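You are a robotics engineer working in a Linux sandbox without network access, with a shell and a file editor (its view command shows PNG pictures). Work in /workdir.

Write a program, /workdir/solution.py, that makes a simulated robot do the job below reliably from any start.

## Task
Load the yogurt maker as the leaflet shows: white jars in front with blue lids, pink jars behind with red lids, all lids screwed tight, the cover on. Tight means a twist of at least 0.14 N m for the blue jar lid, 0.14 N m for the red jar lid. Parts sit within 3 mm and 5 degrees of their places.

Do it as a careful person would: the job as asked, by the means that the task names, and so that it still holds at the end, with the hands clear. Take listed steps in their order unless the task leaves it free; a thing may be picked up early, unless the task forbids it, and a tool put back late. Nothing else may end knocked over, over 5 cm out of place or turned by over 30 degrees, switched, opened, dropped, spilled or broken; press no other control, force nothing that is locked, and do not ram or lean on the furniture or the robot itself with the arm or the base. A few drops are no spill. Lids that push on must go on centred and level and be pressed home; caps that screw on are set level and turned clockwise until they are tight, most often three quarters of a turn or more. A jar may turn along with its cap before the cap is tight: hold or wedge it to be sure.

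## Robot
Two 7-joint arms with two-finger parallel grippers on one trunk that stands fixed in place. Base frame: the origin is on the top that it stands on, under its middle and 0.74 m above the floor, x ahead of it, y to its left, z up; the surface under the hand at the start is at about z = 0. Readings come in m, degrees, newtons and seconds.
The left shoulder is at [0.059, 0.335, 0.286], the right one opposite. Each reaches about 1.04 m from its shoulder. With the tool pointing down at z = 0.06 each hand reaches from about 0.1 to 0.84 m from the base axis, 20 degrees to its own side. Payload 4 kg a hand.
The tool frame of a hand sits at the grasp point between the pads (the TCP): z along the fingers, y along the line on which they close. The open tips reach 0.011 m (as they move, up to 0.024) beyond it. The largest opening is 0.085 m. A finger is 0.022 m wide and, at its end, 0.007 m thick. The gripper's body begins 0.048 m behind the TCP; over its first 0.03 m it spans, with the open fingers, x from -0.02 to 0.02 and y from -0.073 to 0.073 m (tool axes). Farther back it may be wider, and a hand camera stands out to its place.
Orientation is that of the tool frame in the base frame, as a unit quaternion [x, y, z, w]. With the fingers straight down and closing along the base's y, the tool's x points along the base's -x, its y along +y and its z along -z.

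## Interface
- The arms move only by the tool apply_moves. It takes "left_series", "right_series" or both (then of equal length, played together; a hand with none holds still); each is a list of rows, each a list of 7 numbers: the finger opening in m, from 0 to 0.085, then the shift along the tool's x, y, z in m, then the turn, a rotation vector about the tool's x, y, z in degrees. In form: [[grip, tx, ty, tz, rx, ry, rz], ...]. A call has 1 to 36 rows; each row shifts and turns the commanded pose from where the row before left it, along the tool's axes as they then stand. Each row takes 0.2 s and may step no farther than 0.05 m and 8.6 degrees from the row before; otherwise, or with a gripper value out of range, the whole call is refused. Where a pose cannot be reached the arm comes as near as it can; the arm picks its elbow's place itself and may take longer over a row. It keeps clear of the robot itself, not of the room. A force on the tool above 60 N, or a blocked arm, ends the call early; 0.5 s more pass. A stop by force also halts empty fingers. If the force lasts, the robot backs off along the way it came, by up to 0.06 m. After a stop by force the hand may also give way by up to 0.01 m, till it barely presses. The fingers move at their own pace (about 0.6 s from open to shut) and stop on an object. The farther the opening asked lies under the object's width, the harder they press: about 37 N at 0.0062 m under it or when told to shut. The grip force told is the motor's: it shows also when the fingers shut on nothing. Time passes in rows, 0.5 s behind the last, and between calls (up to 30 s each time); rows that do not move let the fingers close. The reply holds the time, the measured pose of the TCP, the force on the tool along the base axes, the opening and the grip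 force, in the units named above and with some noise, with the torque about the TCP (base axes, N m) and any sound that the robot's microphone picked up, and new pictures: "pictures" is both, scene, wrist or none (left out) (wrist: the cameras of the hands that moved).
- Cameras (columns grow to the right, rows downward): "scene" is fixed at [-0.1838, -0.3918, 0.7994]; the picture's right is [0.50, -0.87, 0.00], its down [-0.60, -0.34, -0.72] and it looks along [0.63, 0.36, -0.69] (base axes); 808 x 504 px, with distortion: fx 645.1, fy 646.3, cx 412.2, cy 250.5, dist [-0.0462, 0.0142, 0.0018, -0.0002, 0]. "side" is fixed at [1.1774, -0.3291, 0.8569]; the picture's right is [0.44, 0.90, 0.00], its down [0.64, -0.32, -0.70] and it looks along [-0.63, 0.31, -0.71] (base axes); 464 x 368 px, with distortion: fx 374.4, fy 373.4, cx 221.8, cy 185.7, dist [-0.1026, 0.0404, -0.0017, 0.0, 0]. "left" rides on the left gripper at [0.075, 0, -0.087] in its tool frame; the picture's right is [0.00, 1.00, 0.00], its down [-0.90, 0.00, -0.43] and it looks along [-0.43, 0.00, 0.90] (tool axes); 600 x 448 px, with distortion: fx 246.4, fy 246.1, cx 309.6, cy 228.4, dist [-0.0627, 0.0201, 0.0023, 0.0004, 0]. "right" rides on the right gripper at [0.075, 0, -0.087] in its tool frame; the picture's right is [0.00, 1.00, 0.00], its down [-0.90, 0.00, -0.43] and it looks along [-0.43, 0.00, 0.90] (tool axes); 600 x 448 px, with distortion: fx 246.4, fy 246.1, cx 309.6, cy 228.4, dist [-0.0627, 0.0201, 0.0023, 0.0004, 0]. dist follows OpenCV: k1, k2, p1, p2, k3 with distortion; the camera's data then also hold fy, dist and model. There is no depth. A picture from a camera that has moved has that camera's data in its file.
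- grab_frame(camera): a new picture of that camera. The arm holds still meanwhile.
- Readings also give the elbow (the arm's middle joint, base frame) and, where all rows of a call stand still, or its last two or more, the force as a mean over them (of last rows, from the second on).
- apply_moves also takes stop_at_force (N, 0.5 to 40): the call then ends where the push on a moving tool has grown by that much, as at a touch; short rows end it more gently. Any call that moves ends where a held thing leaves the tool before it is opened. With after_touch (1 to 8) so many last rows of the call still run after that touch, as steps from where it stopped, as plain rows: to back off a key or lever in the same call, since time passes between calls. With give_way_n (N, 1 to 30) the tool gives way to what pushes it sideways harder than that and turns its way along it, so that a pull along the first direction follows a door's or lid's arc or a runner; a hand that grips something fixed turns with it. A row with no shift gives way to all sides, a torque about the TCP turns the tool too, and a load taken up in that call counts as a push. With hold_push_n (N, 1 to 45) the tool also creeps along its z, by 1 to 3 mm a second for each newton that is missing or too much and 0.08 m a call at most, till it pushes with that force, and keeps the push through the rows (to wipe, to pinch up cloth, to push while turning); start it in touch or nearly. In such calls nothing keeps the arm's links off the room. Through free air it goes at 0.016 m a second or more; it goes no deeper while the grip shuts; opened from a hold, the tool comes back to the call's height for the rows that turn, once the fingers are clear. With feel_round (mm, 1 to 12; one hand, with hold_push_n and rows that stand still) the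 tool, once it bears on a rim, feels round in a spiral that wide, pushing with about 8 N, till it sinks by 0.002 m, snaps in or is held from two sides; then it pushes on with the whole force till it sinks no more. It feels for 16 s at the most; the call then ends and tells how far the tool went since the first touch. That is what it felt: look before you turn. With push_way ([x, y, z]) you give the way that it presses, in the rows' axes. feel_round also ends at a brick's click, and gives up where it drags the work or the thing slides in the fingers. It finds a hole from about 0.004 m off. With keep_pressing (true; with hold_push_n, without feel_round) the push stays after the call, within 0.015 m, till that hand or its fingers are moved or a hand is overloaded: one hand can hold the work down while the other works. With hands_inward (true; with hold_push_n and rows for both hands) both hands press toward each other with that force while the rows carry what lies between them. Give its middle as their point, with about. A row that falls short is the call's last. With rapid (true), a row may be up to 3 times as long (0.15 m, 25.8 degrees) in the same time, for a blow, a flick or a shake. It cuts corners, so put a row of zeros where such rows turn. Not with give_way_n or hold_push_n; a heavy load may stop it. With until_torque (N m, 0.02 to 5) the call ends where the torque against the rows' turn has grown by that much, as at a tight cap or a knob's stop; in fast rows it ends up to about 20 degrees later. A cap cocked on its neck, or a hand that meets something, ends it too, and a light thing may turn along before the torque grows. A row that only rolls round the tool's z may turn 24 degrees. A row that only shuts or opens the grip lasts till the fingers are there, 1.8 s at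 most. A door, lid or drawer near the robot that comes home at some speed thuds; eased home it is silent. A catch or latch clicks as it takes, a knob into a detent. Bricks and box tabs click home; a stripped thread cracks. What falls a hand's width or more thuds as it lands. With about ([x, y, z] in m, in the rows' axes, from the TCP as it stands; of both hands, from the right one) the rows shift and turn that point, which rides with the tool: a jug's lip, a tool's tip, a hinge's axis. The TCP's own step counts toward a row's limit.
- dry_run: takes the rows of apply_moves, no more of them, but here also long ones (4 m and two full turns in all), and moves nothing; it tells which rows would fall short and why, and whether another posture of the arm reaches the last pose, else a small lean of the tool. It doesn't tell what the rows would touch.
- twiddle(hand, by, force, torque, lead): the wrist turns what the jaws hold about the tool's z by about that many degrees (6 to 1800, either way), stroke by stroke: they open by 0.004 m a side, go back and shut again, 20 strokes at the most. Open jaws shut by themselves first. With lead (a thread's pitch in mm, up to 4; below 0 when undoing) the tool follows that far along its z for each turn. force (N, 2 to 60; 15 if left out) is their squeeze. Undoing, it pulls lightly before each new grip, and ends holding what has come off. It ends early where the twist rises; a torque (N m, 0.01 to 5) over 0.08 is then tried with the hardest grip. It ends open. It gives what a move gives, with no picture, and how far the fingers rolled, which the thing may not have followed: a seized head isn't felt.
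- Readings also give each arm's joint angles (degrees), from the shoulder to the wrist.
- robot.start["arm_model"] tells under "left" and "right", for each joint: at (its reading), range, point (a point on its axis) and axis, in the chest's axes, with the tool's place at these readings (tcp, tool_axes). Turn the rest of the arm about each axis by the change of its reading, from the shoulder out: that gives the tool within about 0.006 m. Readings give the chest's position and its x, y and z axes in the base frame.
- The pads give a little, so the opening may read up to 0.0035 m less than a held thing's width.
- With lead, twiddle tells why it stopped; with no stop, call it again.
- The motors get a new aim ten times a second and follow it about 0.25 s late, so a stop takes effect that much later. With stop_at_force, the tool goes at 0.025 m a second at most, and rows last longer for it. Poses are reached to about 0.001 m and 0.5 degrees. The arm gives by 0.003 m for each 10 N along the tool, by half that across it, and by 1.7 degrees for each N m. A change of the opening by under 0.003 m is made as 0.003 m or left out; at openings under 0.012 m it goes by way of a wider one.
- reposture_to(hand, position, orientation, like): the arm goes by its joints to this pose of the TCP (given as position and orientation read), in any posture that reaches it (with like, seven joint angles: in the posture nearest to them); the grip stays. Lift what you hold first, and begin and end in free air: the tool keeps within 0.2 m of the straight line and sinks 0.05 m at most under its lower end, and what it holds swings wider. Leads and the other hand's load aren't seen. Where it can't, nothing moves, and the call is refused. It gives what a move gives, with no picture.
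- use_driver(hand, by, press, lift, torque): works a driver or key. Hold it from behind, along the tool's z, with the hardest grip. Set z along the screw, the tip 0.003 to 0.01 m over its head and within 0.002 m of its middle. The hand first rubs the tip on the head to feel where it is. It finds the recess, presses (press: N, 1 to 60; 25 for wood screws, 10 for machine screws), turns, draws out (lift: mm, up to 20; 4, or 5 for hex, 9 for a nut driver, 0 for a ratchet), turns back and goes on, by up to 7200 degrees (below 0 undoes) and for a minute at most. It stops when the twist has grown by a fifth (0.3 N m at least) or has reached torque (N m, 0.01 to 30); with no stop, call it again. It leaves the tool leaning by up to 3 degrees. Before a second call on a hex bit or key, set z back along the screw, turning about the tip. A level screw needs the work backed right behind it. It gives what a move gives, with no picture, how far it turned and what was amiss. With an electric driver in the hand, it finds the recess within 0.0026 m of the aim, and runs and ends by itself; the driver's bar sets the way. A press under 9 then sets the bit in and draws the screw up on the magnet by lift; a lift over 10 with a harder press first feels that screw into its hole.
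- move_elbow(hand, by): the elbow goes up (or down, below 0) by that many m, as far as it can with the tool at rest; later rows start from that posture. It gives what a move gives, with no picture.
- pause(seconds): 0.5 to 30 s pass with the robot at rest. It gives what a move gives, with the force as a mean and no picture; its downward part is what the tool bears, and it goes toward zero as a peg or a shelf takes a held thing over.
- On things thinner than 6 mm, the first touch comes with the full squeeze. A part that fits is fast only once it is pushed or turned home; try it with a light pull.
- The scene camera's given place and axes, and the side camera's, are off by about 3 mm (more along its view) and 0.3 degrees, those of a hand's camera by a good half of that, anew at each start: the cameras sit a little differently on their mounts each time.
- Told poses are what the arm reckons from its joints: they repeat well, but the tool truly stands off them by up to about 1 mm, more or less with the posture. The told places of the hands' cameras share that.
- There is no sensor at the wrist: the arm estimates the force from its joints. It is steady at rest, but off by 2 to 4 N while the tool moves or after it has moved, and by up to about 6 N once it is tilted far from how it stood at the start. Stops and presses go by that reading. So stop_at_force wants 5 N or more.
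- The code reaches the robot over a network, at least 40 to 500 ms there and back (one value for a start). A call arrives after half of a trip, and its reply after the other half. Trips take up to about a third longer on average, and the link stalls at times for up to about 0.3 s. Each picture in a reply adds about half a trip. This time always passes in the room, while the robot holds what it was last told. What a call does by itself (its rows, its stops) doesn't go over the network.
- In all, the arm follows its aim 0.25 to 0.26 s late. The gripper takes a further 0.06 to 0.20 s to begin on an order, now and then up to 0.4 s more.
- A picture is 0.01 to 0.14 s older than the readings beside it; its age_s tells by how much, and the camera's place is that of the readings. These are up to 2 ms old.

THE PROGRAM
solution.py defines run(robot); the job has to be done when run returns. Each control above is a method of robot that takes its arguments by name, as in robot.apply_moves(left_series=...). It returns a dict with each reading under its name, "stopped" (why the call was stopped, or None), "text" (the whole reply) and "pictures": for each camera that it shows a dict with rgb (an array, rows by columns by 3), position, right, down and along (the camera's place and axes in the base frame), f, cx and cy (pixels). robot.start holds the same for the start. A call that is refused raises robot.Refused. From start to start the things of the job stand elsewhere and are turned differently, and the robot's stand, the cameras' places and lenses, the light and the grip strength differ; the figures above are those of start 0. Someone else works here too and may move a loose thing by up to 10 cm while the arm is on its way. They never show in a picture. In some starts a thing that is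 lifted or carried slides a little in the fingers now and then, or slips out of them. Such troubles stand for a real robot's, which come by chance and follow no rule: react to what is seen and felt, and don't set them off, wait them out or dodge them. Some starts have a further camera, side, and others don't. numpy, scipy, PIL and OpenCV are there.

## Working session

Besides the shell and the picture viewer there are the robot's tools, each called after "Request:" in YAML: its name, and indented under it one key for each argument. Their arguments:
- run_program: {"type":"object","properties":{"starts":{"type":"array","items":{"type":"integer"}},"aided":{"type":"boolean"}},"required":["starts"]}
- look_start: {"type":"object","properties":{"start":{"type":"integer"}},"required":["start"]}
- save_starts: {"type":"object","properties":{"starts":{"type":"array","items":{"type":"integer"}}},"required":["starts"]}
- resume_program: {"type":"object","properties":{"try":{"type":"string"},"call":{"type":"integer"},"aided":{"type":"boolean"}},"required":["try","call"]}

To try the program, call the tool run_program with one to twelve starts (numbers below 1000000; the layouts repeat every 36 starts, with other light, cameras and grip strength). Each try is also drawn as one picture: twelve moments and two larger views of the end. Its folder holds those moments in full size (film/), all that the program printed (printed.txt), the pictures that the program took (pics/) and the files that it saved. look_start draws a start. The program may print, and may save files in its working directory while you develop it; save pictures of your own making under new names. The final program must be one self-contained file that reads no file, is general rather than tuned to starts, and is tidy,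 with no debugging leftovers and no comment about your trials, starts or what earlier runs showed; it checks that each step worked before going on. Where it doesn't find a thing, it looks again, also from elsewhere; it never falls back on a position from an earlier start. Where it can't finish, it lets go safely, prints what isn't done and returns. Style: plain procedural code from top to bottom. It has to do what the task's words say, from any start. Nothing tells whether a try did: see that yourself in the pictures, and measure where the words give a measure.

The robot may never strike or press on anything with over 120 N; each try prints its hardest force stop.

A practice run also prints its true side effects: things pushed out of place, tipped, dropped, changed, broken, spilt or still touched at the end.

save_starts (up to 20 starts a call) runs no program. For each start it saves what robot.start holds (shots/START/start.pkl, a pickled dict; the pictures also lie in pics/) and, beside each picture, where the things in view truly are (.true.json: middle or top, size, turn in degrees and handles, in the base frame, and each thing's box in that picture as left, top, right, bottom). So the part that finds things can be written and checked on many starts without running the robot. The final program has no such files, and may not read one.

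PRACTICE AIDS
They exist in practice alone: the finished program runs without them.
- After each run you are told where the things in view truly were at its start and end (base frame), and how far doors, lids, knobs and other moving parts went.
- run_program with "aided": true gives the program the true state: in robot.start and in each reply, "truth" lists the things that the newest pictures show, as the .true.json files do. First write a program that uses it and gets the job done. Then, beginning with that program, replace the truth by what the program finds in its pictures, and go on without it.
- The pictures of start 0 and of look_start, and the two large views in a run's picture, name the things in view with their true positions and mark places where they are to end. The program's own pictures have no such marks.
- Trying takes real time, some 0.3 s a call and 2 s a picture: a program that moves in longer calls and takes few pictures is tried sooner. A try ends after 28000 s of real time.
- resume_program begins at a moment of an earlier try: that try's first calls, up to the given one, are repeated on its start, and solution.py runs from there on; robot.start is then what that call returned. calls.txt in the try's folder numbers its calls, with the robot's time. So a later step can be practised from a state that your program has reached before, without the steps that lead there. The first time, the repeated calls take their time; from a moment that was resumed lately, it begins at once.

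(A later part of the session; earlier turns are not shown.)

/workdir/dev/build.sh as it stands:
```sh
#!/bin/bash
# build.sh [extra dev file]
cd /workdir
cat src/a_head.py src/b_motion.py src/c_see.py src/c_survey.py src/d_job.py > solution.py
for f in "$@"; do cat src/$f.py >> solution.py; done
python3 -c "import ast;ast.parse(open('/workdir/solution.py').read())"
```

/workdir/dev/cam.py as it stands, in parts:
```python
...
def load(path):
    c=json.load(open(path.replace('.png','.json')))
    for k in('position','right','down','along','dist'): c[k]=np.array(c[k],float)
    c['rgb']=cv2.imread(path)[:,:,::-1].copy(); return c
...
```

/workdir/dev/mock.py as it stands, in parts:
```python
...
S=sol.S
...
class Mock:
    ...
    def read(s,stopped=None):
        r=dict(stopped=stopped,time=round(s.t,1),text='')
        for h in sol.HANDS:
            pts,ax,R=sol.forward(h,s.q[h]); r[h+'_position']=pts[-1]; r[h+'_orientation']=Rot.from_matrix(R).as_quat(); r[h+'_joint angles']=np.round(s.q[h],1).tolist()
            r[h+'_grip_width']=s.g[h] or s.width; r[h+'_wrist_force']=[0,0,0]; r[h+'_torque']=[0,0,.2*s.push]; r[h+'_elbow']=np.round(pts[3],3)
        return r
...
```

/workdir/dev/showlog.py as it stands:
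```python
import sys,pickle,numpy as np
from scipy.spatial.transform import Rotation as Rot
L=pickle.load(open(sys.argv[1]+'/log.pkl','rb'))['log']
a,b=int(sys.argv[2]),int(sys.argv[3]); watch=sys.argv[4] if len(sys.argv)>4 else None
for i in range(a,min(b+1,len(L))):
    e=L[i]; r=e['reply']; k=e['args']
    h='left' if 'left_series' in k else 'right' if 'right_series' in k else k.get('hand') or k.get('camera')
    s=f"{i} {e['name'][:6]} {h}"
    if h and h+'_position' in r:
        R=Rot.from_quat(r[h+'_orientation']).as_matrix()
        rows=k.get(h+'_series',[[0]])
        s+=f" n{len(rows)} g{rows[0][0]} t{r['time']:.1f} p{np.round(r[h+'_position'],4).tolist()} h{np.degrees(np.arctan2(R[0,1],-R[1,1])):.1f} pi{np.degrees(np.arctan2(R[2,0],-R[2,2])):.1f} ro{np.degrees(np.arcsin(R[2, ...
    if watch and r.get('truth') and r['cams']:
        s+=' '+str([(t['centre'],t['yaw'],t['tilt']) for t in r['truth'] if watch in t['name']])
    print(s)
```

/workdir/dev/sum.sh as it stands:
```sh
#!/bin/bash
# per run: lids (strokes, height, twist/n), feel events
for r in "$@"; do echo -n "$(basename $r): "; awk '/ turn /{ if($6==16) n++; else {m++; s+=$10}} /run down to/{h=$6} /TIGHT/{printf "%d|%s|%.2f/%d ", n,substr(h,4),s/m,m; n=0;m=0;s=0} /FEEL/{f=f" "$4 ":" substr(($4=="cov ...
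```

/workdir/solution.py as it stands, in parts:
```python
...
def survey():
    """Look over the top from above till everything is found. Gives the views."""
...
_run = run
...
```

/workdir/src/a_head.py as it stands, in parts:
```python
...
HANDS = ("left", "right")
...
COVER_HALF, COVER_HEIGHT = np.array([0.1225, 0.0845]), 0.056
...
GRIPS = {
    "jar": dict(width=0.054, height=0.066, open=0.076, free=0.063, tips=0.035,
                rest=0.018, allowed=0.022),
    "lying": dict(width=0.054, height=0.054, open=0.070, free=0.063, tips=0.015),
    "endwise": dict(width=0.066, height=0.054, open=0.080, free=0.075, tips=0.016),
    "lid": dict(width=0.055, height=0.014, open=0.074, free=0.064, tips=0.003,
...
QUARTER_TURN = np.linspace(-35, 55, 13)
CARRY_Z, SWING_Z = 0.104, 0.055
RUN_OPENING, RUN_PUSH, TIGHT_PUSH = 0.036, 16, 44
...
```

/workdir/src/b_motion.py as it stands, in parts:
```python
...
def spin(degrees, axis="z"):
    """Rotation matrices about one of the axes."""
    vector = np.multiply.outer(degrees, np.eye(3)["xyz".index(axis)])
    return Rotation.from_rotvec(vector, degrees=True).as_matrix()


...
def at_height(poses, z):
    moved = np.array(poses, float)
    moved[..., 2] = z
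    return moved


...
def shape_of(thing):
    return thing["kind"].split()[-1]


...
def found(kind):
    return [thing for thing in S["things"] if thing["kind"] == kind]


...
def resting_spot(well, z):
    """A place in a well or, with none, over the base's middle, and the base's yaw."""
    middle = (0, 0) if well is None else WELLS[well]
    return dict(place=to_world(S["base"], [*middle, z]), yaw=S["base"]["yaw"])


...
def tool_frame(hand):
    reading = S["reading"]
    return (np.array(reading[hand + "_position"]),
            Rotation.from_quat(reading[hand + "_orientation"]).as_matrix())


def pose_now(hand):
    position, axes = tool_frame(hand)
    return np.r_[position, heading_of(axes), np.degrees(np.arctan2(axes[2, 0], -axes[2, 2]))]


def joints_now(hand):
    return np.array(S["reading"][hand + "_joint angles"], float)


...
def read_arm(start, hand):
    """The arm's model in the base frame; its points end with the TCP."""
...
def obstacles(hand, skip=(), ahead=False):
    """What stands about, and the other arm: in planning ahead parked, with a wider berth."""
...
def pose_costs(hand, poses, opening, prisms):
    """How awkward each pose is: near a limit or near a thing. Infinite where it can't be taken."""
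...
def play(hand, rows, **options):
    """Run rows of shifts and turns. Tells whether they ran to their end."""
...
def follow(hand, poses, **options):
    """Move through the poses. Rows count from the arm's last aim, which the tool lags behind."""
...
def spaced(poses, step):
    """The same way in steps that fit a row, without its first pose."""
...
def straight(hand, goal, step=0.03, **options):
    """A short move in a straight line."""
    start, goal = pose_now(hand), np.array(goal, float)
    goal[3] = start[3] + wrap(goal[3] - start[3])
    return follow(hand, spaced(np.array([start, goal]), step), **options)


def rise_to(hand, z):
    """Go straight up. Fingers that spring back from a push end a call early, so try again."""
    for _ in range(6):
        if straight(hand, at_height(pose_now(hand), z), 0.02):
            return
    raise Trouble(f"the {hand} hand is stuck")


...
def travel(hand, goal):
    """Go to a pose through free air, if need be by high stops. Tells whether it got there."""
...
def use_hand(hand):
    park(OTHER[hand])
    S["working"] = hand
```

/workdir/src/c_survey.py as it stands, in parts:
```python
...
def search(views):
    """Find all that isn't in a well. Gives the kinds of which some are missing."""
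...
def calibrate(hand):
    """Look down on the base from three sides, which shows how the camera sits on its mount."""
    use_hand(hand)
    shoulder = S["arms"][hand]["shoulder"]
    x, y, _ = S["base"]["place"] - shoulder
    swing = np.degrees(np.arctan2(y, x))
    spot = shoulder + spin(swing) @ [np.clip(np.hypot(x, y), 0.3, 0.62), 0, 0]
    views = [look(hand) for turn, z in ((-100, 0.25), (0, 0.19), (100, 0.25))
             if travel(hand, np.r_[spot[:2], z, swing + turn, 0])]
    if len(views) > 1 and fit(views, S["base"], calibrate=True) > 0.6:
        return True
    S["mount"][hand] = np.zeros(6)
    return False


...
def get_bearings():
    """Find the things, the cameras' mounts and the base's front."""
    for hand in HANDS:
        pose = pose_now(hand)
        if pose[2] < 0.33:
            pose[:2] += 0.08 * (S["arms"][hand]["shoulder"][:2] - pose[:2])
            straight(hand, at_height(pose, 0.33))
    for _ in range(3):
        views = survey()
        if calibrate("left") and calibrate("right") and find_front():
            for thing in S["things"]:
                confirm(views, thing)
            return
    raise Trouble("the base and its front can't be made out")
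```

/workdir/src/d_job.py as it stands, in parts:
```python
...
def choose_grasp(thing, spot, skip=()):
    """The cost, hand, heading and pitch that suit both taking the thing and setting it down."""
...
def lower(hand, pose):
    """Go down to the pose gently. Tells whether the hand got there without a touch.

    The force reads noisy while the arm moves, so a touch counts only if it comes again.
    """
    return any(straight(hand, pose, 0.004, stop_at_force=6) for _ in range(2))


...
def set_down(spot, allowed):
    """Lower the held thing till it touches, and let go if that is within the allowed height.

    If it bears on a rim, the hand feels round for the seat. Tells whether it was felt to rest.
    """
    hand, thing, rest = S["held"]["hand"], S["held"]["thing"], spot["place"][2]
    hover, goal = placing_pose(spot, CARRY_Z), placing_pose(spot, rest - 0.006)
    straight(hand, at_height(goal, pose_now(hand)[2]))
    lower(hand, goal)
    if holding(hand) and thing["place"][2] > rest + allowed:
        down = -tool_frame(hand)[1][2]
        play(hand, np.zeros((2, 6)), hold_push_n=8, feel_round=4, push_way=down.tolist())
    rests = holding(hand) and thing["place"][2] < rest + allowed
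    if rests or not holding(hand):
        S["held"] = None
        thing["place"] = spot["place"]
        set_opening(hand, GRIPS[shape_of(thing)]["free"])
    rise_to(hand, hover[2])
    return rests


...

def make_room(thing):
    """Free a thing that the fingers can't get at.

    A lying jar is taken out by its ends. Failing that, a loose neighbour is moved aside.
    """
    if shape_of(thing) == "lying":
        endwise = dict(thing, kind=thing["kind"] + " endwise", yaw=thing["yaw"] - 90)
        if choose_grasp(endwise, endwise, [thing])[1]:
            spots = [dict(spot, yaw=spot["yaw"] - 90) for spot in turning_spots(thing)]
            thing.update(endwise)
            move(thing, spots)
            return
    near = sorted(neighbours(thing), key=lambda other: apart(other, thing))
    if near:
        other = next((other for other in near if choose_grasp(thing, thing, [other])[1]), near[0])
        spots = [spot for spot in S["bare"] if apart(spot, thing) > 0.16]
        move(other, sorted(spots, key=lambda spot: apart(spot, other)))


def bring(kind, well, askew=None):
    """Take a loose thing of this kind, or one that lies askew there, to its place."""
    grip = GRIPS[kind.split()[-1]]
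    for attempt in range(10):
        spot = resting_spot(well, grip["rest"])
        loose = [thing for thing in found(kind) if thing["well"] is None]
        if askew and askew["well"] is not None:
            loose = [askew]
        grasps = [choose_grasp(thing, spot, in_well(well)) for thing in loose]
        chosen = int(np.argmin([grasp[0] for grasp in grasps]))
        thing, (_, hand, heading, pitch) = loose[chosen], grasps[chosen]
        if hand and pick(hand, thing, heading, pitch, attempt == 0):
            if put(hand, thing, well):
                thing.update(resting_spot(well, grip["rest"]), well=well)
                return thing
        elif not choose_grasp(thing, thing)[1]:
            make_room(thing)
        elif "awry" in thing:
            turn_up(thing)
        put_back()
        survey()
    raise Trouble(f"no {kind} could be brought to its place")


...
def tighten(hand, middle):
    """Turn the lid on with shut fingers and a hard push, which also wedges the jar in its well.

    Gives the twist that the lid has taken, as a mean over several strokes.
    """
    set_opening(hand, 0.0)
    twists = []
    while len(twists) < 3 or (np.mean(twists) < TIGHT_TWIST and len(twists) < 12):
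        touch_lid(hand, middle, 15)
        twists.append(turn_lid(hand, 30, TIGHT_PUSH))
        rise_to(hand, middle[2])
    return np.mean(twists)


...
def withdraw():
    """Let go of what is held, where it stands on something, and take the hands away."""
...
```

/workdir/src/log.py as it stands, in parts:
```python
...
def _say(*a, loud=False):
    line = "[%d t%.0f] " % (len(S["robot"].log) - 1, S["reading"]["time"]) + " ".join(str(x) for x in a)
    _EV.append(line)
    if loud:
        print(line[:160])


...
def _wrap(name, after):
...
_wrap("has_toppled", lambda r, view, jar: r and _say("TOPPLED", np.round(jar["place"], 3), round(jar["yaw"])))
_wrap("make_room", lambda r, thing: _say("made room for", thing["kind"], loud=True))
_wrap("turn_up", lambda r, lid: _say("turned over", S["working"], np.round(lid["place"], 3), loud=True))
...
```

Request:
resume_program:
  try: "033_start28"
  call: 554

```text
start 28: the program ran to its end; ended at 1400 s after 7 calls; force stops 0; side effects: yogurt cover is still touched; picture: runs/034_start28/film.png
truly, at the start (base frame, m): yogurt maker base middle [0.6, 0.091, 0.027], turned 3.0 degrees; white yogurt jar middle [0.411, -0.017, 0.033], turned -2.0 degrees; white yogurt jar middle [0.38, 0.15, 0.033], turned 3.0 degrees; white yogurt jar middle [0.301, 0.049, 0.033], turned 2.0 degrees; pink yogurt jar middle [0.381, 0.066, 0.033], turned -20.0 degrees; pink yogurt jar middle [0.335, -0.047, 0.033], turned 9.0 degrees; pink yogurt jar middle [0.228, -0.007, 0.033], turned 8.0 degrees; clear cover middle [0.925, 0.061, 0.039], turned -5.0 degrees; blue jar lid middle [0.426, -0.126, 0.007], turned -155.0 degrees; blue jar lid middle [0.654, -0.102, 0.007], turned -4.0 degrees; blue jar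 lid middle [0.824, -0.102, 0.007], turned 7.0 degrees; red jar lid middle [0.561, -0.143, 0.007], turned -13.0 degrees; red jar lid middle [0.734, -0.111, 0.007], turned 5.0 degrees; red jar lid middle [0.93, -0.12, 0.007], turned 9.0 degrees; yogurt maker leaflet middle [0.589, 0.317, 0.133], turned -3.0 degrees
truly, at the end (base frame, m): yogurt maker base middle [0.601, 0.091, 0.027], turned 3.0 degrees; white yogurt jar middle [0.678, 0.058, 0.051], turned 54.0 degrees; white yogurt jar middle [0.525, 0.05, 0.051], turned 91.0 degrees; white yogurt jar middle [0.601, 0.053, 0.051], turned 85.0 degrees; pink yogurt jar middle [0.523, 0.126, 0.051], turned 172.0 degrees; pink yogurt jar middle [0.674, 0.134, 0.051], turned 119.0 degrees; pink yogurt jar middle [0.599, 0.13, 0.051], turned -171.0 degrees; clear cover middle [0.935, 0.092, 0.123], turned -4.0 degrees; blue jar lid middle [0.678, 0.058, 0.079], turned -122.0 degrees; blue jar lid middle [0.601, 0.053, 0.079], turned 19.0 degrees; blue jar lid middle [0.525, 0.05, 0.079], turned 46.0 degrees; red jar lid middle [0.674, 0.134, 0.079], turned 5.0 degrees; red jar lid middle [0.599, 0.13, 0.079], turned 14.0 degrees; red jar lid middle [0.523, 0.126, 0.079], turned 97.0 degrees; yogurt maker leaflet middle [0.589, 0.317, 0.133], turned -3.0 degrees
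[0, 0, 0.02] 10 1385.3 [0.9894, 0.0908, 0.0876] pitch 54.1 [24.1, 80.4, 30.0, 28.3, -17.0, 21.6, -15.8] [0.1, 1.5, -0.8] 
[0, 0, 0.02] 5 1387.8 [0.9862, 0.0924, 0.0906] pitch 53.3 [24.1, 79.7, 29.4, 28.6, -16.6, 22.9, -15.4] [2.1, -0.4, -0.9] stopped in row 5 (left hand): the arm was blocked; the comma
[0, 0, 0.02] 5 1389.8 [0.983, 0.0927, 0.0943] pitch 52.3 [24.1, 79.0, 29.2, 28.5, -16.4, 24.5, -15.0] [-2.0, 0.1, -1.6] 
[0.9827, 0.0934, 0.0948]
[-0.03, 0, 0.02] 5 1395.6 [0.9558, 0.0918, 0.1317] pitch 53.1 [27.2, 70.4, 27.2, 43.2, -16.0, 18.0, -12.3] [1.0, 0.5, -1.8] 
[0, 0, 0.02] 2 1397.8 [0.9556, 0.0926, 0.1479] pitch 53.1 [27.1, 69.1, 27.1, 43.0, -15.7, 19.4, -12.1] [0.5, 0.2, -1.5] 
[-0.03, 0, 0.02] 2 1399.3 [0.9251, 0.0919, 0.1682] pitch 53.1 [29.7, 63.1, 26.5, 53.4, -15.1, 15.3, -11.1] [1.1, 0.1, -2.0] 
time: 1399.3
left_position: [0.9251, 0.0919, 0.1682]
left_orientation: [0.894, -0.035, 0.447, 0.011]
left_wrist_force: [1.1, 0.1, -2.0]
left_torque: [0.02, 0.07, 0.19]
left_grip_width: 0.0141
left_grip_force: 41.0
left_joint angles: [29.7, 63.1, 26.5, 53.4, -15.1, 15.3, -11.1]
left_elbow: [0.3901, 0.1491, 0.473]
right_position: [0.3696, -0.4798, 0.4992]
right_orientation: [0.953, -0.211, 0.213, 0.046]
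right_wrist_force: [0.3, 3.6, -1.0]
right_torque: [-0.47, -0.2, -0.18]
right_grip_width: 0.0
right_grip_force: 33.2
right_joint angles: [2.6, -14.2, 19.3, 87.8, 8.0, 80.6, -7.4]
right_elbow: [-0.041, -0.3399, 0.694]
left joints allow a turn about the tool's z of: [240.0, -190.0]
chest position: [0.0, -0.0002, 0.2859]
chest axes: [[1.0, 0.0, -0.0001], [0.0, 1.0, 0.0], [0.0001, 0.0, 1.0]]
stops so far: 1
```

```bash
cd /workdir; dev/build.sh log; dev/sum.sh runs/033_*; cat dev/t19.py; python3 dev/t19.py 033; grep -h "confirm.*False" runs/0[23]*/events.txt | grep "err" | awk '{print}' | python3 -c "
import sys,re,numpy as np
for l in sys.stdin:
    m=re.search(r'confirm (.*) False q\S+ \[(.*?)\] err \[(.*?)\]',l)
    p=np.array(m[2].split(),float); e=np.array(m[3].split(),float)/1e3
    if np.hypot(*e[:2])>.02 and 'jar' not in m[1]: print(m[1],np.round(p[:2],3),'->',np.round((p-e)[:2],3),'%.3f'%np.hypot(*e[:2]))
"
```

```text
033_start21: 3|722|0.25/3 3|722|0.15/3 3|720|0.29/3 3|723|0.23/3 3|721|0.19/3 3|723|0.30/3  feel red:766
033_start22: 3|712|0.17/3 3|722|0.25/3 3|726|0.19/3 3|713|0.19/3 3|714|0.17/3 3|724|0.18/3  feel
033_start24: 3|722|0.16/4 3|723|0.20/3 3|723|0.17/3 3|721|0.22/3 3|721|0.18/3 3|719|0.26/3  feel red:770 red:767
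033_start27: 3|717|0.24/3 3|720|0.15/3 4|718|0.32/3 3|720|0.20/3 3|720|0.33/3 3|717|0.16/3  feel red:769
033_start28: 3|721|0.15/3 3|720|0.14/3 4|719|0.16/4 3|720|0.19/3 3|720|0.18/3 3|722|0.21/3  feel blue:768 blue:773
033_start48: 3|724|0.23/3 3|723|0.30/3 3|721|0.20/3 3|724|0.32/3 3|722|0.16/4 3|722|0.32/3  feel red:764 red:775
033_start51: 3|718|0.26/3 3|722|0.19/3 3|719|0.34/3 3|723|0.18/4 3|721|0.31/3 3|720|0.28/3  feel blue:766 blue:768 blue:768
033_start52: 3|724|0.13/12 3|722|0.26/3 3|721|0.21/3 3|721|0.16/3 3|720|0.18/3 3|721|0.14/3  feel blue:770 blue:759 cover:452
033_start55: 3|724|0.20/3 3|724|0.18/3 3|721|0.25/3 3|721|0.18/3 3|722|0.14/4 3|721|0.16/3  feel
033_start62: 3|714|0.24/3 3|715|0.22/3 3|716|0.14/8 3|716|0.30/3 3|720|0.24/3 3|725|0.26/3  feel
033_start68: 3|726|0.22/3 3|728|0.22/3 3|721|0.23/3 3|728|0.25/3 3|728|0.26/3 3|726|0.30/3  feel
033_start70: 3|719|0.31/3 3|719|0.19/3 3|720|0.16/3 3|720|0.24/3 3|719|0.19/3 3|720|0.33/3  feel red:774 blue:778 cover:457
import sys,pickle,numpy as np,glob
rows=[]
for f in sorted(sum([glob.glob(f'runs/{p}*/log.pkl') for p in sys.argv[1:]],[])):
    L=pickle.load(open(f,'rb'))['log']; cur=[]; last=-99; lids=[]
    for i,e in enumerate(L):
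        k=e['args']
        if k.get('hold_push_n')==44:
            h='left' if 'left_series' in k else 'right'
            if i-last>12: lids.append([]); 
            last=i
            lids[-1].append((L[i-1]['reply'][h+'_torque'][2],e['reply'][h+'_torque'][2],h=='left'))
    if not lids: continue
    for l in lids: rows.append((f[5:-8],np.array(l)))
    a=np.vstack([l for l in lids]); print(f[5:-8],len(a),'pre %.2f post %.2f diff %.2f'%(a[:,0].mean(),a[:,1].mean(),(a[:,1]-a[:,0]).mean()),' '.join('%s%.2f/%.2f'%('LR'[int(1-l[0][2])],*np.array(l)[:,:2].mean(0)) for l in lids))
A=np.array([l[:3] for _,l in rows]); d=A[...,1]-A[...,0]
for name,x in(('pre',A[...,0]),('post',A[...,1]),('diff',d)):
    w=x.var(1,ddof=1).mean(); print(name,'mean %.3f within sd %.3f between sd %.3f'%(x.mean(),w**.5,max(0,x.mean(1).var(ddof=1)-w/3)**.5))
print('corr within',np.corrcoef((A[...,0]-A[...,0].mean(1,keepdims=True)).ravel(),(A[...,1]-A[...,1].mean(1,keepdims=True)).ravel())[0,1])
print('by stroke',d.mean(0),'left',d[A[:,0,2]==1].mean(),'right',d[A[:,0,2]==0].mean())
later=np.concatenate([l[3:,1]-l[3:,0] for _,l in rows]); print('later',len(later),later.mean(),later.std())
033_start21 18 pre 0.15 post 0.39 diff 0.24 L0.18/0.43 R0.13/0.29 L0.22/0.51 L0.19/0.42 R0.16/0.35 R0.04/0.33
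033_start22 18 pre -0.01 post 0.18 diff 0.19 R0.08/0.26 L-0.14/0.11 L-0.05/0.14 R0.02/0.21 R0.07/0.24 L-0.02/0.15
033_start24 19 pre -0.11 post 0.09 diff 0.20 L-0.13/0.03 R-0.06/0.14 R-0.04/0.12 L-0.20/0.02 R-0.10/0.08 R-0.11/0.15
033_start27 18 pre 0.00 post 0.24 diff 0.23 L-0.12/0.13 L-0.05/0.10 L-0.10/0.22 R0.20/0.40 R0.10/0.42 L-0.02/0.14
033_start28 19 pre 0.05 post 0.23 diff 0.17 L0.06/0.21 L0.10/0.24 L0.06/0.22 L0.04/0.23 R0.01/0.19 R0.06/0.27
033_start48 19 pre 0.07 post 0.31 diff 0.25 L0.14/0.37 R0.03/0.33 L0.11/0.31 L0.01/0.33 R0.08/0.24 R0.02/0.34
033_start51 19 pre -0.02 post 0.24 diff 0.26 L-0.03/0.23 R0.01/0.21 L0.00/0.35 R0.03/0.21 R-0.07/0.24 R-0.06/0.21
033_start52 27 pre -0.01 post 0.15 diff 0.16 L0.00/0.13 L-0.09/0.17 L-0.03/0.18 L-0.06/0.10 R0.02/0.19 R0.03/0.18
033_start55 19 pre 0.12 post 0.30 diff 0.18 L0.17/0.38 R0.05/0.23 L0.18/0.44 L0.20/0.38 R0.08/0.22 R0.03/0.19
033_start62 23 pre 0.02 post 0.23 diff 0.21 L0.01/0.25 L0.07/0.29 L0.13/0.27 L0.06/0.36 R-0.13/0.11 R-0.23/0.03
033_start68 18 pre 0.06 post 0.30 diff 0.25 L0.06/0.28 L0.08/0.31 R-0.02/0.21 L0.05/0.31 L0.06/0.32 L0.10/0.40
033_start70 18 pre -0.09 post 0.14 diff 0.24 R-0.16/0.16 R-0.08/0.11 R-0.06/0.11 R-0.07/0.17 L-0.06/0.13 R-0.13/0.20
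pre mean 0.018 within sd 0.083 between sd 0.090
post mean 0.233 within sd 0.080 between sd 0.099
diff mean 0.215 within sd 0.113 between sd 0.000
corr within 0.033803329335189564
by stroke [0.20097222 0.23430556 0.20930556] left 0.21578947368421056 right 0.21382352941176466
later 19 0.18736842105263157 0.10749991947429827
red lid [ 0.575 -0.182] -> [ 0.674 -0.182] 0.099
red lid [ 0.378 -0.29 ] -> [ 0.363 -0.244] 0.048
red lid [0.614 0.133] -> [0.588 0.134] 0.026
blue lid [0.685 0.144] -> [0.716 0.11 ] 0.046
red lid [ 0.491 -0.422] -> [ 0.559 -0.426] 0.069
cover [0.901 0.1  ] -> [0.993 0.076] 0.095
red lid [ 0.743 -0.199] -> [ 0.815 -0.239] 0.082
cover [0.926 0.061] -> [1.004 0.088] 0.082
```

```bash
cd /workdir; grep -n " turn \|TIGHT\|run down" runs/033_start52/events.txt | head -42 | cut -c1-120
```

```text
35:[129 t247] turn left 240 16 touch 0.0768 twist 0.12 [-4.1, 0.7, 15.5] 0.0335
36:[136 t268] turn left 240 16 touch 0.0741 twist 0.16 [-3.4, -1.0, 15.8] 0.032
37:[143 t289] turn left 240 16 touch 0.0723 twist 0.13 [-7.2, -1.9, 18.4] 0.0308
38:[150 t303] run down to 0.0724 from 0.0768
39:[156 t316] turn left 30 44 touch 0.0713 twist 0.19 [-10.7, 2.0, 42.3] 0.0
40:[162 t324] turn left 30 44 touch 0.0712 twist 0.17 [-11.7, -0.3, 42.5] 0.0
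41:[168 t333] turn left 30 44 touch 0.0713 twist -0.08 [-11.2, 1.0, 42.1] 0.0
42:[174 t342] turn left 30 44 touch 0.0714 twist -0.01 [-10.7, 0.5, 41.8] 0.0
43:[180 t350] turn left 30 44 touch 0.0714 twist 0.12 [-9.2, 0.9, 41.7] 0.0
44:[186 t359] turn left 30 44 touch 0.0714 twist 0.15 [-11.2, 1.4, 42.7] 0.0
45:[192 t367] turn left 30 44 touch 0.0715 twist 0.19 [-10.8, 0.5, 41.8] 0.0
46:[198 t376] turn left 30 44 touch 0.0715 twist 0.15 [-10.9, 1.9, 43.5] 0.0
47:[204 t384] turn left 30 44 touch 0.0714 twist 0.04 [-11.7, 2.7, 41.4] 0.0
48:[210 t393] turn left 30 44 touch 0.0714 twist 0.29 [-9.7, 0.5, 42.3] 0.0
49:[216 t402] turn left 30 44 touch 0.0712 twist 0.01 [-9.8, 2.0, 43.1] 0.0
50:[222 t410] turn left 30 44 touch 0.0713 twist 0.29 [-10.2, 0.9, 43.6] 0.0
51:[223 t411] TIGHT 0.13
60:[252 t471] turn left 240 16 touch 0.0769 twist 0.37 [-1.2, 2.5, 14.9] 0.0331
61:[258 t492] turn left 240 16 touch 0.0743 twist 0.07 [-3.0, 1.5, 17.2] 0.0312
62:[265 t513] turn left 240 16 touch 0.0722 twist -0.05 [-4.6, -2.9, 15.1] 0.0372
63:[271 t527] run down to 0.0722 from 0.0769
64:[277 t539] turn left 30 44 touch 0.0713 twist 0.25 [-10.0, 2.9, 43.7] 0.0
65:[283 t547] turn left 30 44 touch 0.0715 twist 0.22 [-8.3, 1.6, 43.0] 0.0
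66:[289 t556] turn left 30 44 touch 0.0714 twist 0.31 [-9.7, 1.5, 43.6] 0.0
67:[290 t557] TIGHT 0.26
76:[318 t617] turn left 240 16 touch 0.0767 twist -0.09 [-3.1, -2.8, 14.5] 0.0324
77:[324 t637] turn left 240 16 touch 0.0744 twist 0.12 [-4.4, -0.8, 16.2] 0.0335
78:[331 t658] turn left 240 16 touch 0.0722 twist 0.18 [-3.6, -2.3, 15.6] 0.0368
79:[338 t672] run down to 0.0721 from 0.0767
80:[344 t684] turn left 30 44 touch 0.0713 twist 0.15 [-8.7, 3.0, 42.4] 0.0
81:[350 t692] turn left 30 44 touch 0.0714 twist 0.26 [-10.1, 0.7, 44.2] 0.0
82:[356 t701] turn left 30 44 touch 0.0712 twist 0.22 [-8.8, 2.1, 43.4] 0.0
83:[357 t702] TIGHT 0.21
110:[427 t833] turn left 240 16 touch 0.0771 twist 0.04 [1.2, -0.7, 14.8] 0.0328
111:[433 t854] turn left 240 16 touch 0.0742 twist 0.00 [-0.7, -1.1, 15.1] 0.038
112:[439 t875] turn left 240 16 touch 0.0724 twist 0.20 [-3.5, 0.7, 15.9] 0.038
113:[446 t889] run down to 0.0721 from 0.0771
114:[452 t900] turn left 30 44 touch 0.0716 twist 0.15 [-9.3, 2.7, 42.2] 0.0
115:[458 t909] turn left 30 44 touch 0.0712 twist 0.15 [-8.5, 2.0, 42.3] 0.0
116:[464 t918] turn left 30 44 touch 0.0714 twist 0.18 [-10.4, 3.3, 42.4] 0.0
117:[465 t918] TIGHT 0.16
127:[495 t981] turn right 240 16 touch 0.0768 twist -0.16 [-3.5, -3.1, 15.5] 0.0345
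```

```bash
cd /workdir; cat > dev/t25.py <<'E'
import sys; sys.path.insert(0,'/workdir/dev')
from mock import *
s=sol
for n in (28,19,16,1,17,2):
    m=Mock(n,0); m.costs={}
    S.clear(); S.update(robot=m,reading=m.read.__func__ and m.start,things=[t for t in m.T if s.shape_of(t) not in s.ROUND],held=None,working=None,missed=[],arms={h:s.read_arm(m.start,h) for h in s.HANDS})
    S['base']=s.found('base')[0]; c=s.found('cover')[0]; p0=c['place'].copy()
    print(n,np.round(p0,3),round(c['yaw']),'links',np.round(S['arms']['left']['links'],3),np.round(S['arms']['left']['shoulder'],3), S['arms']['left']['range'].tolist() if n==28 else '')
    for P in ((0,15,30,45,55,-15,-30),(0,15,30,45,55,65,-15,-30)):
        s.PITCHES=P; out=[]
        for a in range(-90,91,30):
            c['place']=p0+.1*s.spin(a+S['base']['yaw'])[:,0]
            r=s.choose_grasp(c,s.resting_spot(None,.046)); q=s.choose_grasp(c,c)
            out.append('%s/%s'%tuple(x[1] and '%s%d'%(x[1][0],x[3]) for x in(r,q)))
        print('   ',out)
E
python3 dev/t25.py
```

```text
28 [0.925 0.061 0.   ] -5 links [0.421 0.314 0.31 ] [0.057 0.334 0.286] [[-175.0, 175.0], [-126.0, 126.0], [-175.0, 175.0], [2.0, 145.0], [-175.0, 175.0], [-117.0, 117.0], [-175.0, 175.0]]
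    ['l55/l55', 'None/None', 'None/None', 'None/None', 'l55/l55', 'l45/l45', 'l45/l45']
    ['l55/l55', 'l65/l65', 'None/None', 'l65/l65', 'l55/l65', 'l45/l45', 'l45/l45']
19 [0.942 0.075 0.   ] 2 links [0.421 0.314 0.31 ] [0.059 0.335 0.286] 
    ['r55/r55', 'None/None', 'None/None', 'None/None', 'None/None', 'l55/l55', 'l45/l45']
    ['r55/r55', 'r65/r65', 'None/None', 'None/None', 'l65/l65', 'l55/l55', 'l45/l45']
16 [0.929 0.062 0.   ] -8 links [0.421 0.314 0.31 ] [0.059 0.335 0.286] 
    ['l55/l55', 'None/None', 'None/None', 'None/None', 'l55/l55', 'l55/l55', 'l45/l45']
    ['l55/l55', 'l65/l65', 'l65/l65', 'l65/l65', 'l55/l65', 'l55/l55', 'l45/l45']
1 [0.888 0.08  0.   ] -3 links [0.421 0.314 0.31 ] [0.06  0.335 0.286] 
    ['l45/l45', 'l55/l55', 'l55/l55', 'l55/l55', 'l45/l55', 'l45/l45', 'l30/l30']
    ['l45/l45', 'l55/l55', 'l55/l55', 'l55/l55', 'l45/l55', 'l45/l45', 'l30/l30']
17 [ 0.438 -0.566  0.   ] -83 links [0.421 0.314 0.31 ] [0.063 0.334 0.286] 
    ['r0/r0', 'r0/r0', 'r0/r0', 'r0/r0', 'r0/r0', 'r0/r0', 'r0/r0']
    ['r0/r0', 'r0/r0', 'r0/r0', 'r0/r0', 'r0/r0', 'r0/r0', 'r0/r0']
2 [ 0.69  -0.383  0.   ] -42 links [0.421 0.315 0.31 ] [0.063 0.335 0.286] 
    ['r0/r0', 'r0/r0', 'r0/r0', 'r15/r15', 'r15/r15', 'r15/r15', 'r15/r15']
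    ['r0/r0', 'r0/r0', 'r0/r0', 'r15/r15', 'r15/r15', 'r15/r15', 'r15/r15']
```

```bash
cd /workdir; python3 - <<'E'
p='src/b_motion.py'; s=open(p).read()
s=s.replace('''    """Go straight up. Fingers that spring back from a push end a call early, so try again."""
    for _ in range(6):
        if straight(hand, at_height(pose_now(hand), z), 0.02):
            return
''','''    """Go up. A stretched arm is too weak to lift, so it draws in as it goes.

    Fingers that spring back from a push end a call early, so it tries several times.
    """
    goal = at_height(pose_now(hand), z)
    inward = S["arms"][hand]["shoulder"][:2] - goal[:2]
    goal[:2] += inward * max(0, 1 - LIFTING_REACH / np.linalg.norm(inward))
    for _ in range(6):
        if straight(hand, goal, 0.02):
            return
''')
open(p,'w').write(s)
p='src/a_head.py'; s=open(p).read()
s=s.replace("CARRY_Z, SWING_Z = 0.104, 0.055","CARRY_Z, SWING_Z, LIFTING_REACH = 0.104, 0.055, 0.91")
open(p,'w').write(s)
p='src/d_job.py'; s=open(p).read()
s=s.replace("len(twists) < 12):","len(twists) < 20):")
open(p,'w').write(s)
E
cat > src/resume.py <<'E'


# ---- development: go on from a moment of a logged try
def _restore(robot, run_name, call):
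    old = _pickle.load(open("/workdir/runs/%s/log.pkl" % run_name, "rb")) if _OLD is None else _pickle.loads(_OLD)
    e = old["log"][call]
    start = dict(old["log"][0]["reply"], arm_model=old["arm_model"])
    S.update(robot=robot, reading=robot.start, things=e["things"], held=None, working="left", missed=[], bare=[],
             arms={h: read_arm(start, h) for h in HANDS}, lag={h: np.zeros(6) for h in HANDS}, mount=e["mount"],
             opening={h: min(0.085, round(robot.start[h + "_grip_width"], 3)) for h in HANDS})
    S["base"] = found("base")[0]
E
cat > dev/mkresume.py <<'E'
# mkresume.py RUN CALL body.py : solution.py = program + log + state of that call + body
import sys,pickle,subprocess,numpy as np
run,call,body=sys.argv[1],int(sys.argv[2]),sys.argv[3]
subprocess.run(['/workdir/dev/build.sh','log'])
old=pickle.load(open(f'/workdir/runs/{run}/log.pkl','rb'))
slim=dict(arm_model=old['arm_model'],log={0:dict(reply={k:old['log'][0]['reply'][k] for k in('chest axes','chest position')}),call:{k:old['log'][call][k] for k in('things','mount')}})
with open('/workdir/solution.py','a') as f:
    f.write('\n_OLD=%r\n'%pickle.dumps(slim)+open('/workdir/src/resume.py').read()+'\n\ndef _run(robot):\n    _restore(robot, %r, %d)\n    _body()\n\n'%(run,call)+open(body).read())
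E
cat > dev/body1.py <<'E'
def _body():
    survey()
    c = found("cover")[0]
    print("cover", c["place"], c["yaw"])
    h = "left"
    S["opening"][h] = 0.0
    inward = S["arms"][h]["shoulder"] * [1, 1, 0] - c["place"]; inward /= np.linalg.norm(inward)
    hd = np.degrees(np.arctan2(-inward[1], -inward[0]))
    # push it out first
    pose = np.r_[c["place"][:2] - [0.17, 0], 0.05, 0, 30]
    print(travel(h, at_height(pose, 0.15))); straight(h, pose)
    straight(h, pose + [0.068, 0, 0, 0, 0], 0.005); print(S["reading"][h + "_wrist_force"])
    straight(h, pose); rise_to(h, 0.15)
    survey(); c = found("cover")[0]; print("cover", c["place"], c["yaw"])
    pose = np.r_[(c["place"] + 0.1 * inward)[:2], 0.07, hd, 45]
    print(travel(h, at_height(pose, 0.15)), lower(h, pose), pose_now(h))
    follow(h, spaced(np.array([pose_now(h), pose_now(h) + np.r_[0.07 * inward, 0, 0]]), 0.004), hold_push_n=10, push_way=(-tool_frame(h)[1][2]).tolist())
    print(S["reading"][h + "_wrist_force"], pose_now(h), S["reading"]["stopped"])
    rise_to(h, 0.15)
    survey(); c = found("cover")[0]; print("cover", c["place"], c["yaw"])
    bring("cover", None)
    withdraw()
E
python3 dev/mkresume.py 033_start28 548 dev/body1.py
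```

```text
(no output)
```

Request:
resume_program:
  try: "033_start28"
  call: 548
  aided: true

```text
start 28: the program ran to its end; ended at 1569 s after 77 calls; force stops 0; side effects: none; picture: runs/035_start28/film.png
truly, at the start (base frame, m): yogurt maker base middle [0.6, 0.091, 0.027], turned 3.0 degrees; white yogurt jar middle [0.411, -0.017, 0.033], turned -2.0 degrees; white yogurt jar middle [0.38, 0.15, 0.033], turned 3.0 degrees; white yogurt jar middle [0.301, 0.049, 0.033], turned 2.0 degrees; pink yogurt jar middle [0.381, 0.066, 0.033], turned -20.0 degrees; pink yogurt jar middle [0.335, -0.047, 0.033], turned 9.0 degrees; pink yogurt jar middle [0.228, -0.007, 0.033], turned 8.0 degrees; clear cover middle [0.925, 0.061, 0.039], turned -5.0 degrees; blue jar lid middle [0.426, -0.126, 0.007], turned -155.0 degrees; blue jar lid middle [0.654, -0.102, 0.007], turned -4.0 degrees; blue jar lid middle [0.824, -0.102, 0.007], turned 7.0 degrees; red jar lid middle [0.561, -0.143, 0.007], turned -13.0 degrees; red jar lid middle [0.734, -0.111, 0.007], turned 5.0 degrees; red jar lid middle [0.93, -0.12, 0.007], turned 9.0 degrees; yogurt maker leaflet middle [0.589, 0.317, 0.133], turned -3.0 degrees
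truly, at the end (base frame, m): yogurt maker base middle [0.601, 0.091, 0.027], turned 3.0 degrees; white yogurt jar middle [0.678, 0.058, 0.051], turned 54.0 degrees; white yogurt jar middle [0.525, 0.05, 0.051], turned 91.0 degrees; white yogurt jar middle [0.601, 0.053, 0.051], turned 85.0 degrees; pink yogurt jar middle [0.523, 0.126, 0.051], turned 172.0 degrees; pink yogurt jar middle [0.674, 0.134, 0.051], turned 119.0 degrees; pink yogurt jar middle [0.599, 0.13, 0.051], turned -171.0 degrees; clear cover middle [0.6, 0.091, 0.085], turned 2.0 degrees; blue jar lid middle [0.678, 0.058, 0.079], turned -122.0 degrees; blue jar lid middle [0.601, 0.053, 0.079], turned 19.0 degrees; blue jar lid middle [0.525, 0.05, 0.079], turned 46.0 degrees; red jar lid middle [0.674, 0.134, 0.079], turned 5.0 degrees; red jar lid middle [0.599, 0.13, 0.079], turned 14.0 degrees; red jar lid middle [0.523, 0.126, 0.079], turned 97.0 degrees; yogurt maker leaflet middle [0.589, 0.317, 0.133], turned -3.0 degrees
[14 t1382] search 6 []
cover [1.00150107 0.08937251 0.        ] 175.09960162420123
True
[-0.7, 1.0, 2.8]
[35 t1438] search 6 []
cover [1.04300263 0.08900616 0.        ] 176.17889715360118
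True False [  0.9465       0.1133       0.0803     -14.40357161  45.55588422]
[2.4, -1.0, 8.3] [  0.8812       0.1299       0.0803     -14.29592032  45.91963603] None
[54 t1491] search 6 []
cover [0.98657703 0.11252287 0.        ] 1.3733240331672654
[77 t1569] no travel left [  0.41   0.26   0.5  -40.    10.  ]
```

```bash
cd /workdir; python3 - <<'E'
p='src/d_job.py'; s=open(p).read()
s=s.replace('''def make_room(thing):''','''def draw_nearer(thing):
    """Press the fingertips on a thing that is out of reach, and slide it toward the shoulder."""
    cover = thing["kind"] == "cover"
    near, top = (0.08, COVER_HEIGHT) if cover else (0.022, GRIPS[shape_of(thing)]["height"])
    for pitch, hand in itertools.product((45, 60), HANDS):
        heading = np.angle(-toward_shoulder(hand, thing["place"]) @ [1, 1j], deg=True)
        pose = np.r_[thing["place"] + spin(heading) @ [-near, 0, top + 0.017], heading, pitch]
        if pose_costs(hand, pose[None], 0.0, obstacles(hand, [thing], ahead=True))[0] < np.inf:
            use_hand(hand)
            S["opening"][hand] = 0.0
            if travel(hand, pose + [0, 0, 0.06, 0, 0]) and not lower(hand, pose):
                goal = pose_now(hand) - np.r_[0.07 * spin(heading)[:, 0], 0, 0]
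                straight(hand, goal, 0.004, hold_push_n=10, push_way=downward(hand))
            rise_to(hand, max(pose_now(hand)[2], 0.15))
            return


def make_room(thing):''')
s=s.replace('''        elif not choose_grasp(thing, thing)[1]:
            make_room(thing)
''','''        elif not hand and is_far(thing):
            draw_nearer(thing)
        elif not choose_grasp(thing, thing)[1]:
            make_room(thing)
''')
s=s.replace('''        down = -tool_frame(hand)[1][2]
        play(hand, np.zeros((2, 6)), hold_push_n=8, feel_round=4, push_way=down.tolist())
''','''        play(hand, np.zeros((2, 6)), hold_push_n=8, feel_round=4, push_way=downward(hand))
''')
s=s.replace('''def draw_nearer(thing):''','''def is_far(thing):
    return all(np.linalg.norm(toward_shoulder(hand, thing["place"])) > LIFTING_REACH
               for hand in HANDS)


def draw_nearer(thing):''')
open(p,'w').write(s)
p='src/b_motion.py'; s=open(p).read()
s=s.replace('''    inward = S["arms"][hand]["shoulder"][:2] - goal[:2]
''','''    inward = toward_shoulder(hand, goal)
''')
s=s.replace('''def joints_now(hand):''','''def downward(hand):
    """Straight down, in the tool's axes."""
    return (-tool_frame(hand)[1][2]).tolist()


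def toward_shoulder(hand, place):
    """The level way from a place to the shoulder."""
    return S["arms"][hand]["shoulder"][:2] - place[:2]


def joints_now(hand):''')
open(p,'w').write(s)
p='src/c_survey.py'; s=open(p).read()
s=s.replace('''            pose[:2] += 0.08 * (S["arms"][hand]["shoulder"][:2] - pose[:2])
''','''            pose[:2] += 0.08 * toward_shoulder(hand, pose)
''')
s=s.replace('''    shoulder = S["arms"][hand]["shoulder"]
    x, y, _ = S["base"]["place"] - shoulder
    swing = np.degrees(np.arctan2(y, x))
    spot = shoulder + spin(swing) @ [np.clip(np.hypot(x, y), 0.3, 0.62), 0, 0]
''','''    x, y = -toward_shoulder(hand, S["base"]["place"])
    swing = np.degrees(np.arctan2(y, x))
    spot = S["arms"][hand]["shoulder"] + spin(swing) @ [np.clip(np.hypot(x, y), 0.3, 0.62), 0, 0]
''')
open(p,'w').write(s)
p='src/log.py'; s=open(p).read()
s=s.replace('''_wrap("make_room",''','''_wrap("draw_nearer", lambda r, thing: _say("drew nearer", thing["kind"], np.round(thing["place"], 3), loud=True))
_wrap("make_room",''')
open(p,'w').write(s)
E
grep -n "PICK\|PUT" runs/033_start21/events.txt | cut -c1-80 | sed -n 5,14p; grep -n "TIGHT" runs/033_start21/events.txt
```

```text
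19:[74 t153] PICK True pink jar left 308 0 0.0536 
22:[81 t166] PUT True pink jar 3 off [0. 0.] yaw 52.4
25:[88 t180] PICK True red lid left 322 0 0.0548 
29:[99 t194] PUT True red lid 5 off [0. 0.] yaw 22.7
41:[153 t313] PICK True red lid right 15 15 0.054 
45:[163 t326] PUT True red lid 4 off [0. 0.] yaw 14.8
57:[219 t444] PICK True red lid right 15 45 0.0548 
62:[231 t466] PUT True red lid 3 off [0. 0.] yaw 22.1
74:[286 t587] PICK True white jar left 292 0 0.054 
77:[294 t604] PUT True white jar 2 off [0. 0.] yaw -7.9
38:[144 t293] TIGHT 0.25
54:[211 t429] TIGHT 0.15
71:[278 t573] TIGHT 0.29
105:[387 t782] TIGHT 0.23
121:[452 t915] TIGHT 0.19
137:[519 t1048] TIGHT 0.30
```

```bash
cd /workdir; cat > dev/body2.py <<'E'
def _body():
    S["working"] = "right"
    for r in (1, 0):
        survey()
        c = [t for t in found("red lid") if t["well"] is None][0]
        print("lid", c["place"])
        if not r:
            break
        h = "right"
        use_hand(h)
        S["opening"][h] = 0.0
        hd = np.angle(-toward_shoulder(h, c["place"]) @ [1, 1j], deg=True)
        pose = np.r_[c["place"] + spin(hd) @ [-0.055, 0, 0.026], hd, 60]
        print(travel(h, at_height(pose, 0.1))); straight(h, pose)
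        straight(h, pose + np.r_[0.112 * spin(hd)[:, 0], 0, 0], 0.005); print(S["reading"][h + "_wrist_force"])
        straight(h, pose); rise_to(h, 0.15)
    bring("red lid", 3)
    withdraw()
E
python3 dev/mkresume.py 033_start21 211 dev/body2.py
```

```text
(no output)
```

Request:
resume_program:
  try: "033_start21"
  call: 211
  aided: true

```text
start 21: the program ran to its end; ended at 847 s after 191 calls; force stops 0; side effects: none; picture: runs/036_start21/film.png
truly, at the start (base frame, m): yogurt maker base middle [0.58, 0.07, 0.027], turned 2.0 degrees; white yogurt jar middle [0.4, -0.026, 0.033], turned 6.0 degrees; white yogurt jar middle [0.323, 0.063, 0.033], turned -13.0 degrees; white yogurt jar middle [0.201, -0.07, 0.033], turned 19.0 degrees; pink yogurt jar middle [0.401, 0.062, 0.033], turned 5.0 degrees; pink yogurt jar middle [0.366, -0.127, 0.033], turned 8.0 degrees; pink yogurt jar middle [0.23, 0.095, 0.033], turned 22.0 degrees; clear cover middle [0.902, 0.1, 0.039], turned 0.0 degrees; blue jar lid middle [0.467, -0.106, 0.007], turned 0.0 degrees; blue jar lid middle [0.661, -0.107, 0.007], turned -2.0 degrees; blue jar lid middle [0.84, -0.079, 0.007], turned 55.0 degrees; red jar lid middle [0.564, -0.124, 0.007], turned 21.0 degrees; red jar lid middle [0.751, -0.141, 0.007], turned -1.0 degrees; red jar lid middle [0.944, -0.142, 0.007], turned -44.0 degrees; yogurt maker leaflet middle [0.499, 0.305, 0.133], turned -2.0 degrees
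truly, at the end (base frame, m): yogurt maker base middle [0.58, 0.07, 0.027], turned 2.0 degrees; white yogurt jar middle [0.4, -0.026, 0.033], turned 6.0 degrees; white yogurt jar middle [0.323, 0.063, 0.033], turned -13.0 degrees; white yogurt jar middle [0.201, -0.07, 0.033], turned 19.0 degrees; pink yogurt jar middle [0.579, 0.107, 0.051], turned 89.0 degrees; pink yogurt jar middle [0.655, 0.112, 0.051], turned 159.0 degrees; pink yogurt jar middle [0.502, 0.104, 0.051], turned 78.0 degrees; clear cover middle [0.902, 0.1, 0.039], turned 0.0 degrees; blue jar lid middle [0.467, -0.106, 0.007], turned 0.0 degrees; blue jar lid middle [0.661, -0.107, 0.007], turned -2.0 degrees; blue jar lid middle [0.84, -0.079, 0.007], turned 55.0 degrees; red jar lid middle [0.655, 0.112, 0.079], turned 37.0 degrees; red jar lid middle [0.579, 0.107, 0.079], turned 5.0 degrees; red jar lid middle [1.032, -0.123, 0.007], turned -49.0 degrees; yogurt maker leaflet middle [0.499, 0.305, 0.133], turned -2.0 degrees
[13 t446] search 6 []
lid [ 0.94081994 -0.14228222  0.        ]
True
[0.6, -0.6, 1.2]
[31 t487] search 6 []
lid [ 1.04218213 -0.12116376  0.        ]
[35 t509] drew nearer red lid [ 1.042 -0.121  0.   ]
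[47 t522] search 6 []
[50 t540] drew nearer red lid [ 1.041 -0.122  0.   ]
[62 t556] search 6 []
[66 t577] drew nearer red lid [ 1.039 -0.122  0.   ]
[78 t592] search 6 []
[83 t616] drew nearer red lid [ 1.037 -0.122  0.   ]
[95 t632] search 6 []
[99 t652] drew nearer red lid [ 1.037 -0.123  0.   ]
[111 t667] search 6 []
[115 t686] drew nearer red lid [ 1.035 -0.122  0.   ]
[127 t700] search 6 []
[131 t719] drew nearer red lid [ 1.033 -0.122  0.   ]
[143 t734] search 6 []
[147 t757] drew nearer red lid [ 1.031 -0.124  0.   ]
[159 t772] search 6 []
[163 t795] drew nearer red lid [ 1.029 -0.125  0.   ]
[175 t810] search 6 []
[179 t832] drew nearer red lid [ 1.029 -0.125  0.   ]
[191 t846] search 6 []
Traceback (most recent call last):
  File "solution.py", line 1576, in run
    _run(spy)
    ~~~~^^^^^
  File "solution.py", line 1599, in _run
    _body()
    ~~~~~^^
  File "solution.py", line 1617, in _body
    bring("red lid", 3)
    ~~~~~^^^^^^^^^^^^^^
  File "solution.py", line 1338, in bring
    raise Trouble(f"no {kind} could be brought to its place")
<run_path>.Trouble: no red lid could be brought to its place
```

```bash
cd /workdir; python3 dev/showlog.py runs/036_start21 31 35 "red jar lid" | cut -c1-260;  python3 dev/showlog.py runs/036_start21 176 179 | cut -c1-260; python3 - <<'E'
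import pickle
L=pickle.load(open('/workdir/runs/036_start21/log.pkl','rb'))['log']
for i in (33,34,35):
    print([l for l in L[i]['reply']['text'].split('\n') if not l.startswith(('left','chest','right_'))])
for i in (12,13,29,30,31,45,46,47):
    print([(t['centre']) for t in L[i]['reply'].get('truth',[]) if 'red jar lid' in t['name'] and t['centre'][0]>.9])
E
```

```text
31 grab_f left [([0.655, 0.112, 0.079], 37.0, 0), ([0.579, 0.107, 0.079], 5.0, 0), ([1.046, -0.121, 0.007], -50.0, 0)]
32 repost right n1 g0 t497.6 p[0.3692, -0.4796, 0.5007] h-25.1 pi25.4 ro-0.1 F[0.4, 0.1, 0.1] T[-0.07, 0.09, -0.15] w0.0  
33 apply_ right n22 g0.0 t502.9 p[1.0205, -0.1264, 0.0892] h12.2 pi60.0 ro0.2 F[1.1, -0.7, 0.3] T[0.18, 0.12, 0.11] w0.0  
34 apply_ right n15 g0.0 t506.4 p[1.0229, -0.1266, 0.0355] h12.3 pi60.4 ro0.1 F[-0.2, -0.6, 2.6] T[0.03, -0.06, -0.09] w0.0 {'stop_at_force': 6} 
35 apply_ right n7 g0.0 t508.6 p[0.9461, -0.1442, 0.1448] h12.2 pi60.0 ro0.2 F[1.3, 0.2, 0.1] T[0.1, 0.36, -0.08] w0.0  
176 apply_ right n22 g0.0 t824.6 p[1.0096, -0.1296, 0.0931] h12.0 pi60.2 ro0.1 F[2.0, -0.7, -0.2] T[0.03, 0.16, -0.08] w0.0  
177 apply_ right n16 g0.0 t828.8 p[1.0079, -0.1306, 0.0355] h12.1 pi60.4 ro-0.0 F[0.7, -2.0, 0.8] T[0.19, 0.12, 0.34] w0.0 {'stop_at_force': 6} stopped in row 16 (right hand): the force on the tool changed by as mu
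178 apply_ right n2 g0.0 t829.7 p[1.0087, -0.1294, 0.0355] h12.5 pi59.9 ro0.2 F[0.0, -1.8, 3.1] T[0.34, -0.04, 0.26] w0.0 {'stop_at_force': 6} 
179 apply_ right n7 g0.0 t831.7 p[0.9454, -0.1425, 0.1445] h12.5 pi59.5 ro0.1 F[0.9, -0.3, -0.5] T[0.09, 0.04, 0.04] w0.0  
['time: 502.9', "right joints allow a turn about the tool's z of: [210.0, -210.0]"]
['time: 506.4', "right joints allow a turn about the tool's z of: [210.0, -210.0]"]
['time: 508.6', "right joints allow a turn about the tool's z of: [350.0, -350.0]"]
[[0.944, -0.142, 0.007]]
[[0.944, -0.142, 0.007]]
[[1.046, -0.121, 0.007]]
[[1.046, -0.121, 0.007]]
[[1.046, -0.121, 0.007]]
[[1.045, -0.121, 0.007]]
[[1.045, -0.121, 0.007]]
[[1.045, -0.121, 0.007]]
```

```bash
cd /workdir; sed -i 's/\[-near, 0, top + 0.017\]/[-near, 0, top + 0.01]/; s/if travel(hand, pose + \[0, 0, 0.06, 0, 0\]) and not lower/if travel(hand, pose + [0, 0, 0.07, 0, 0]) and not lower/' src/d_job.py; python3 dev/mkresume.py 033_start21 211 dev/body2.py
```

```text
(no output)
```

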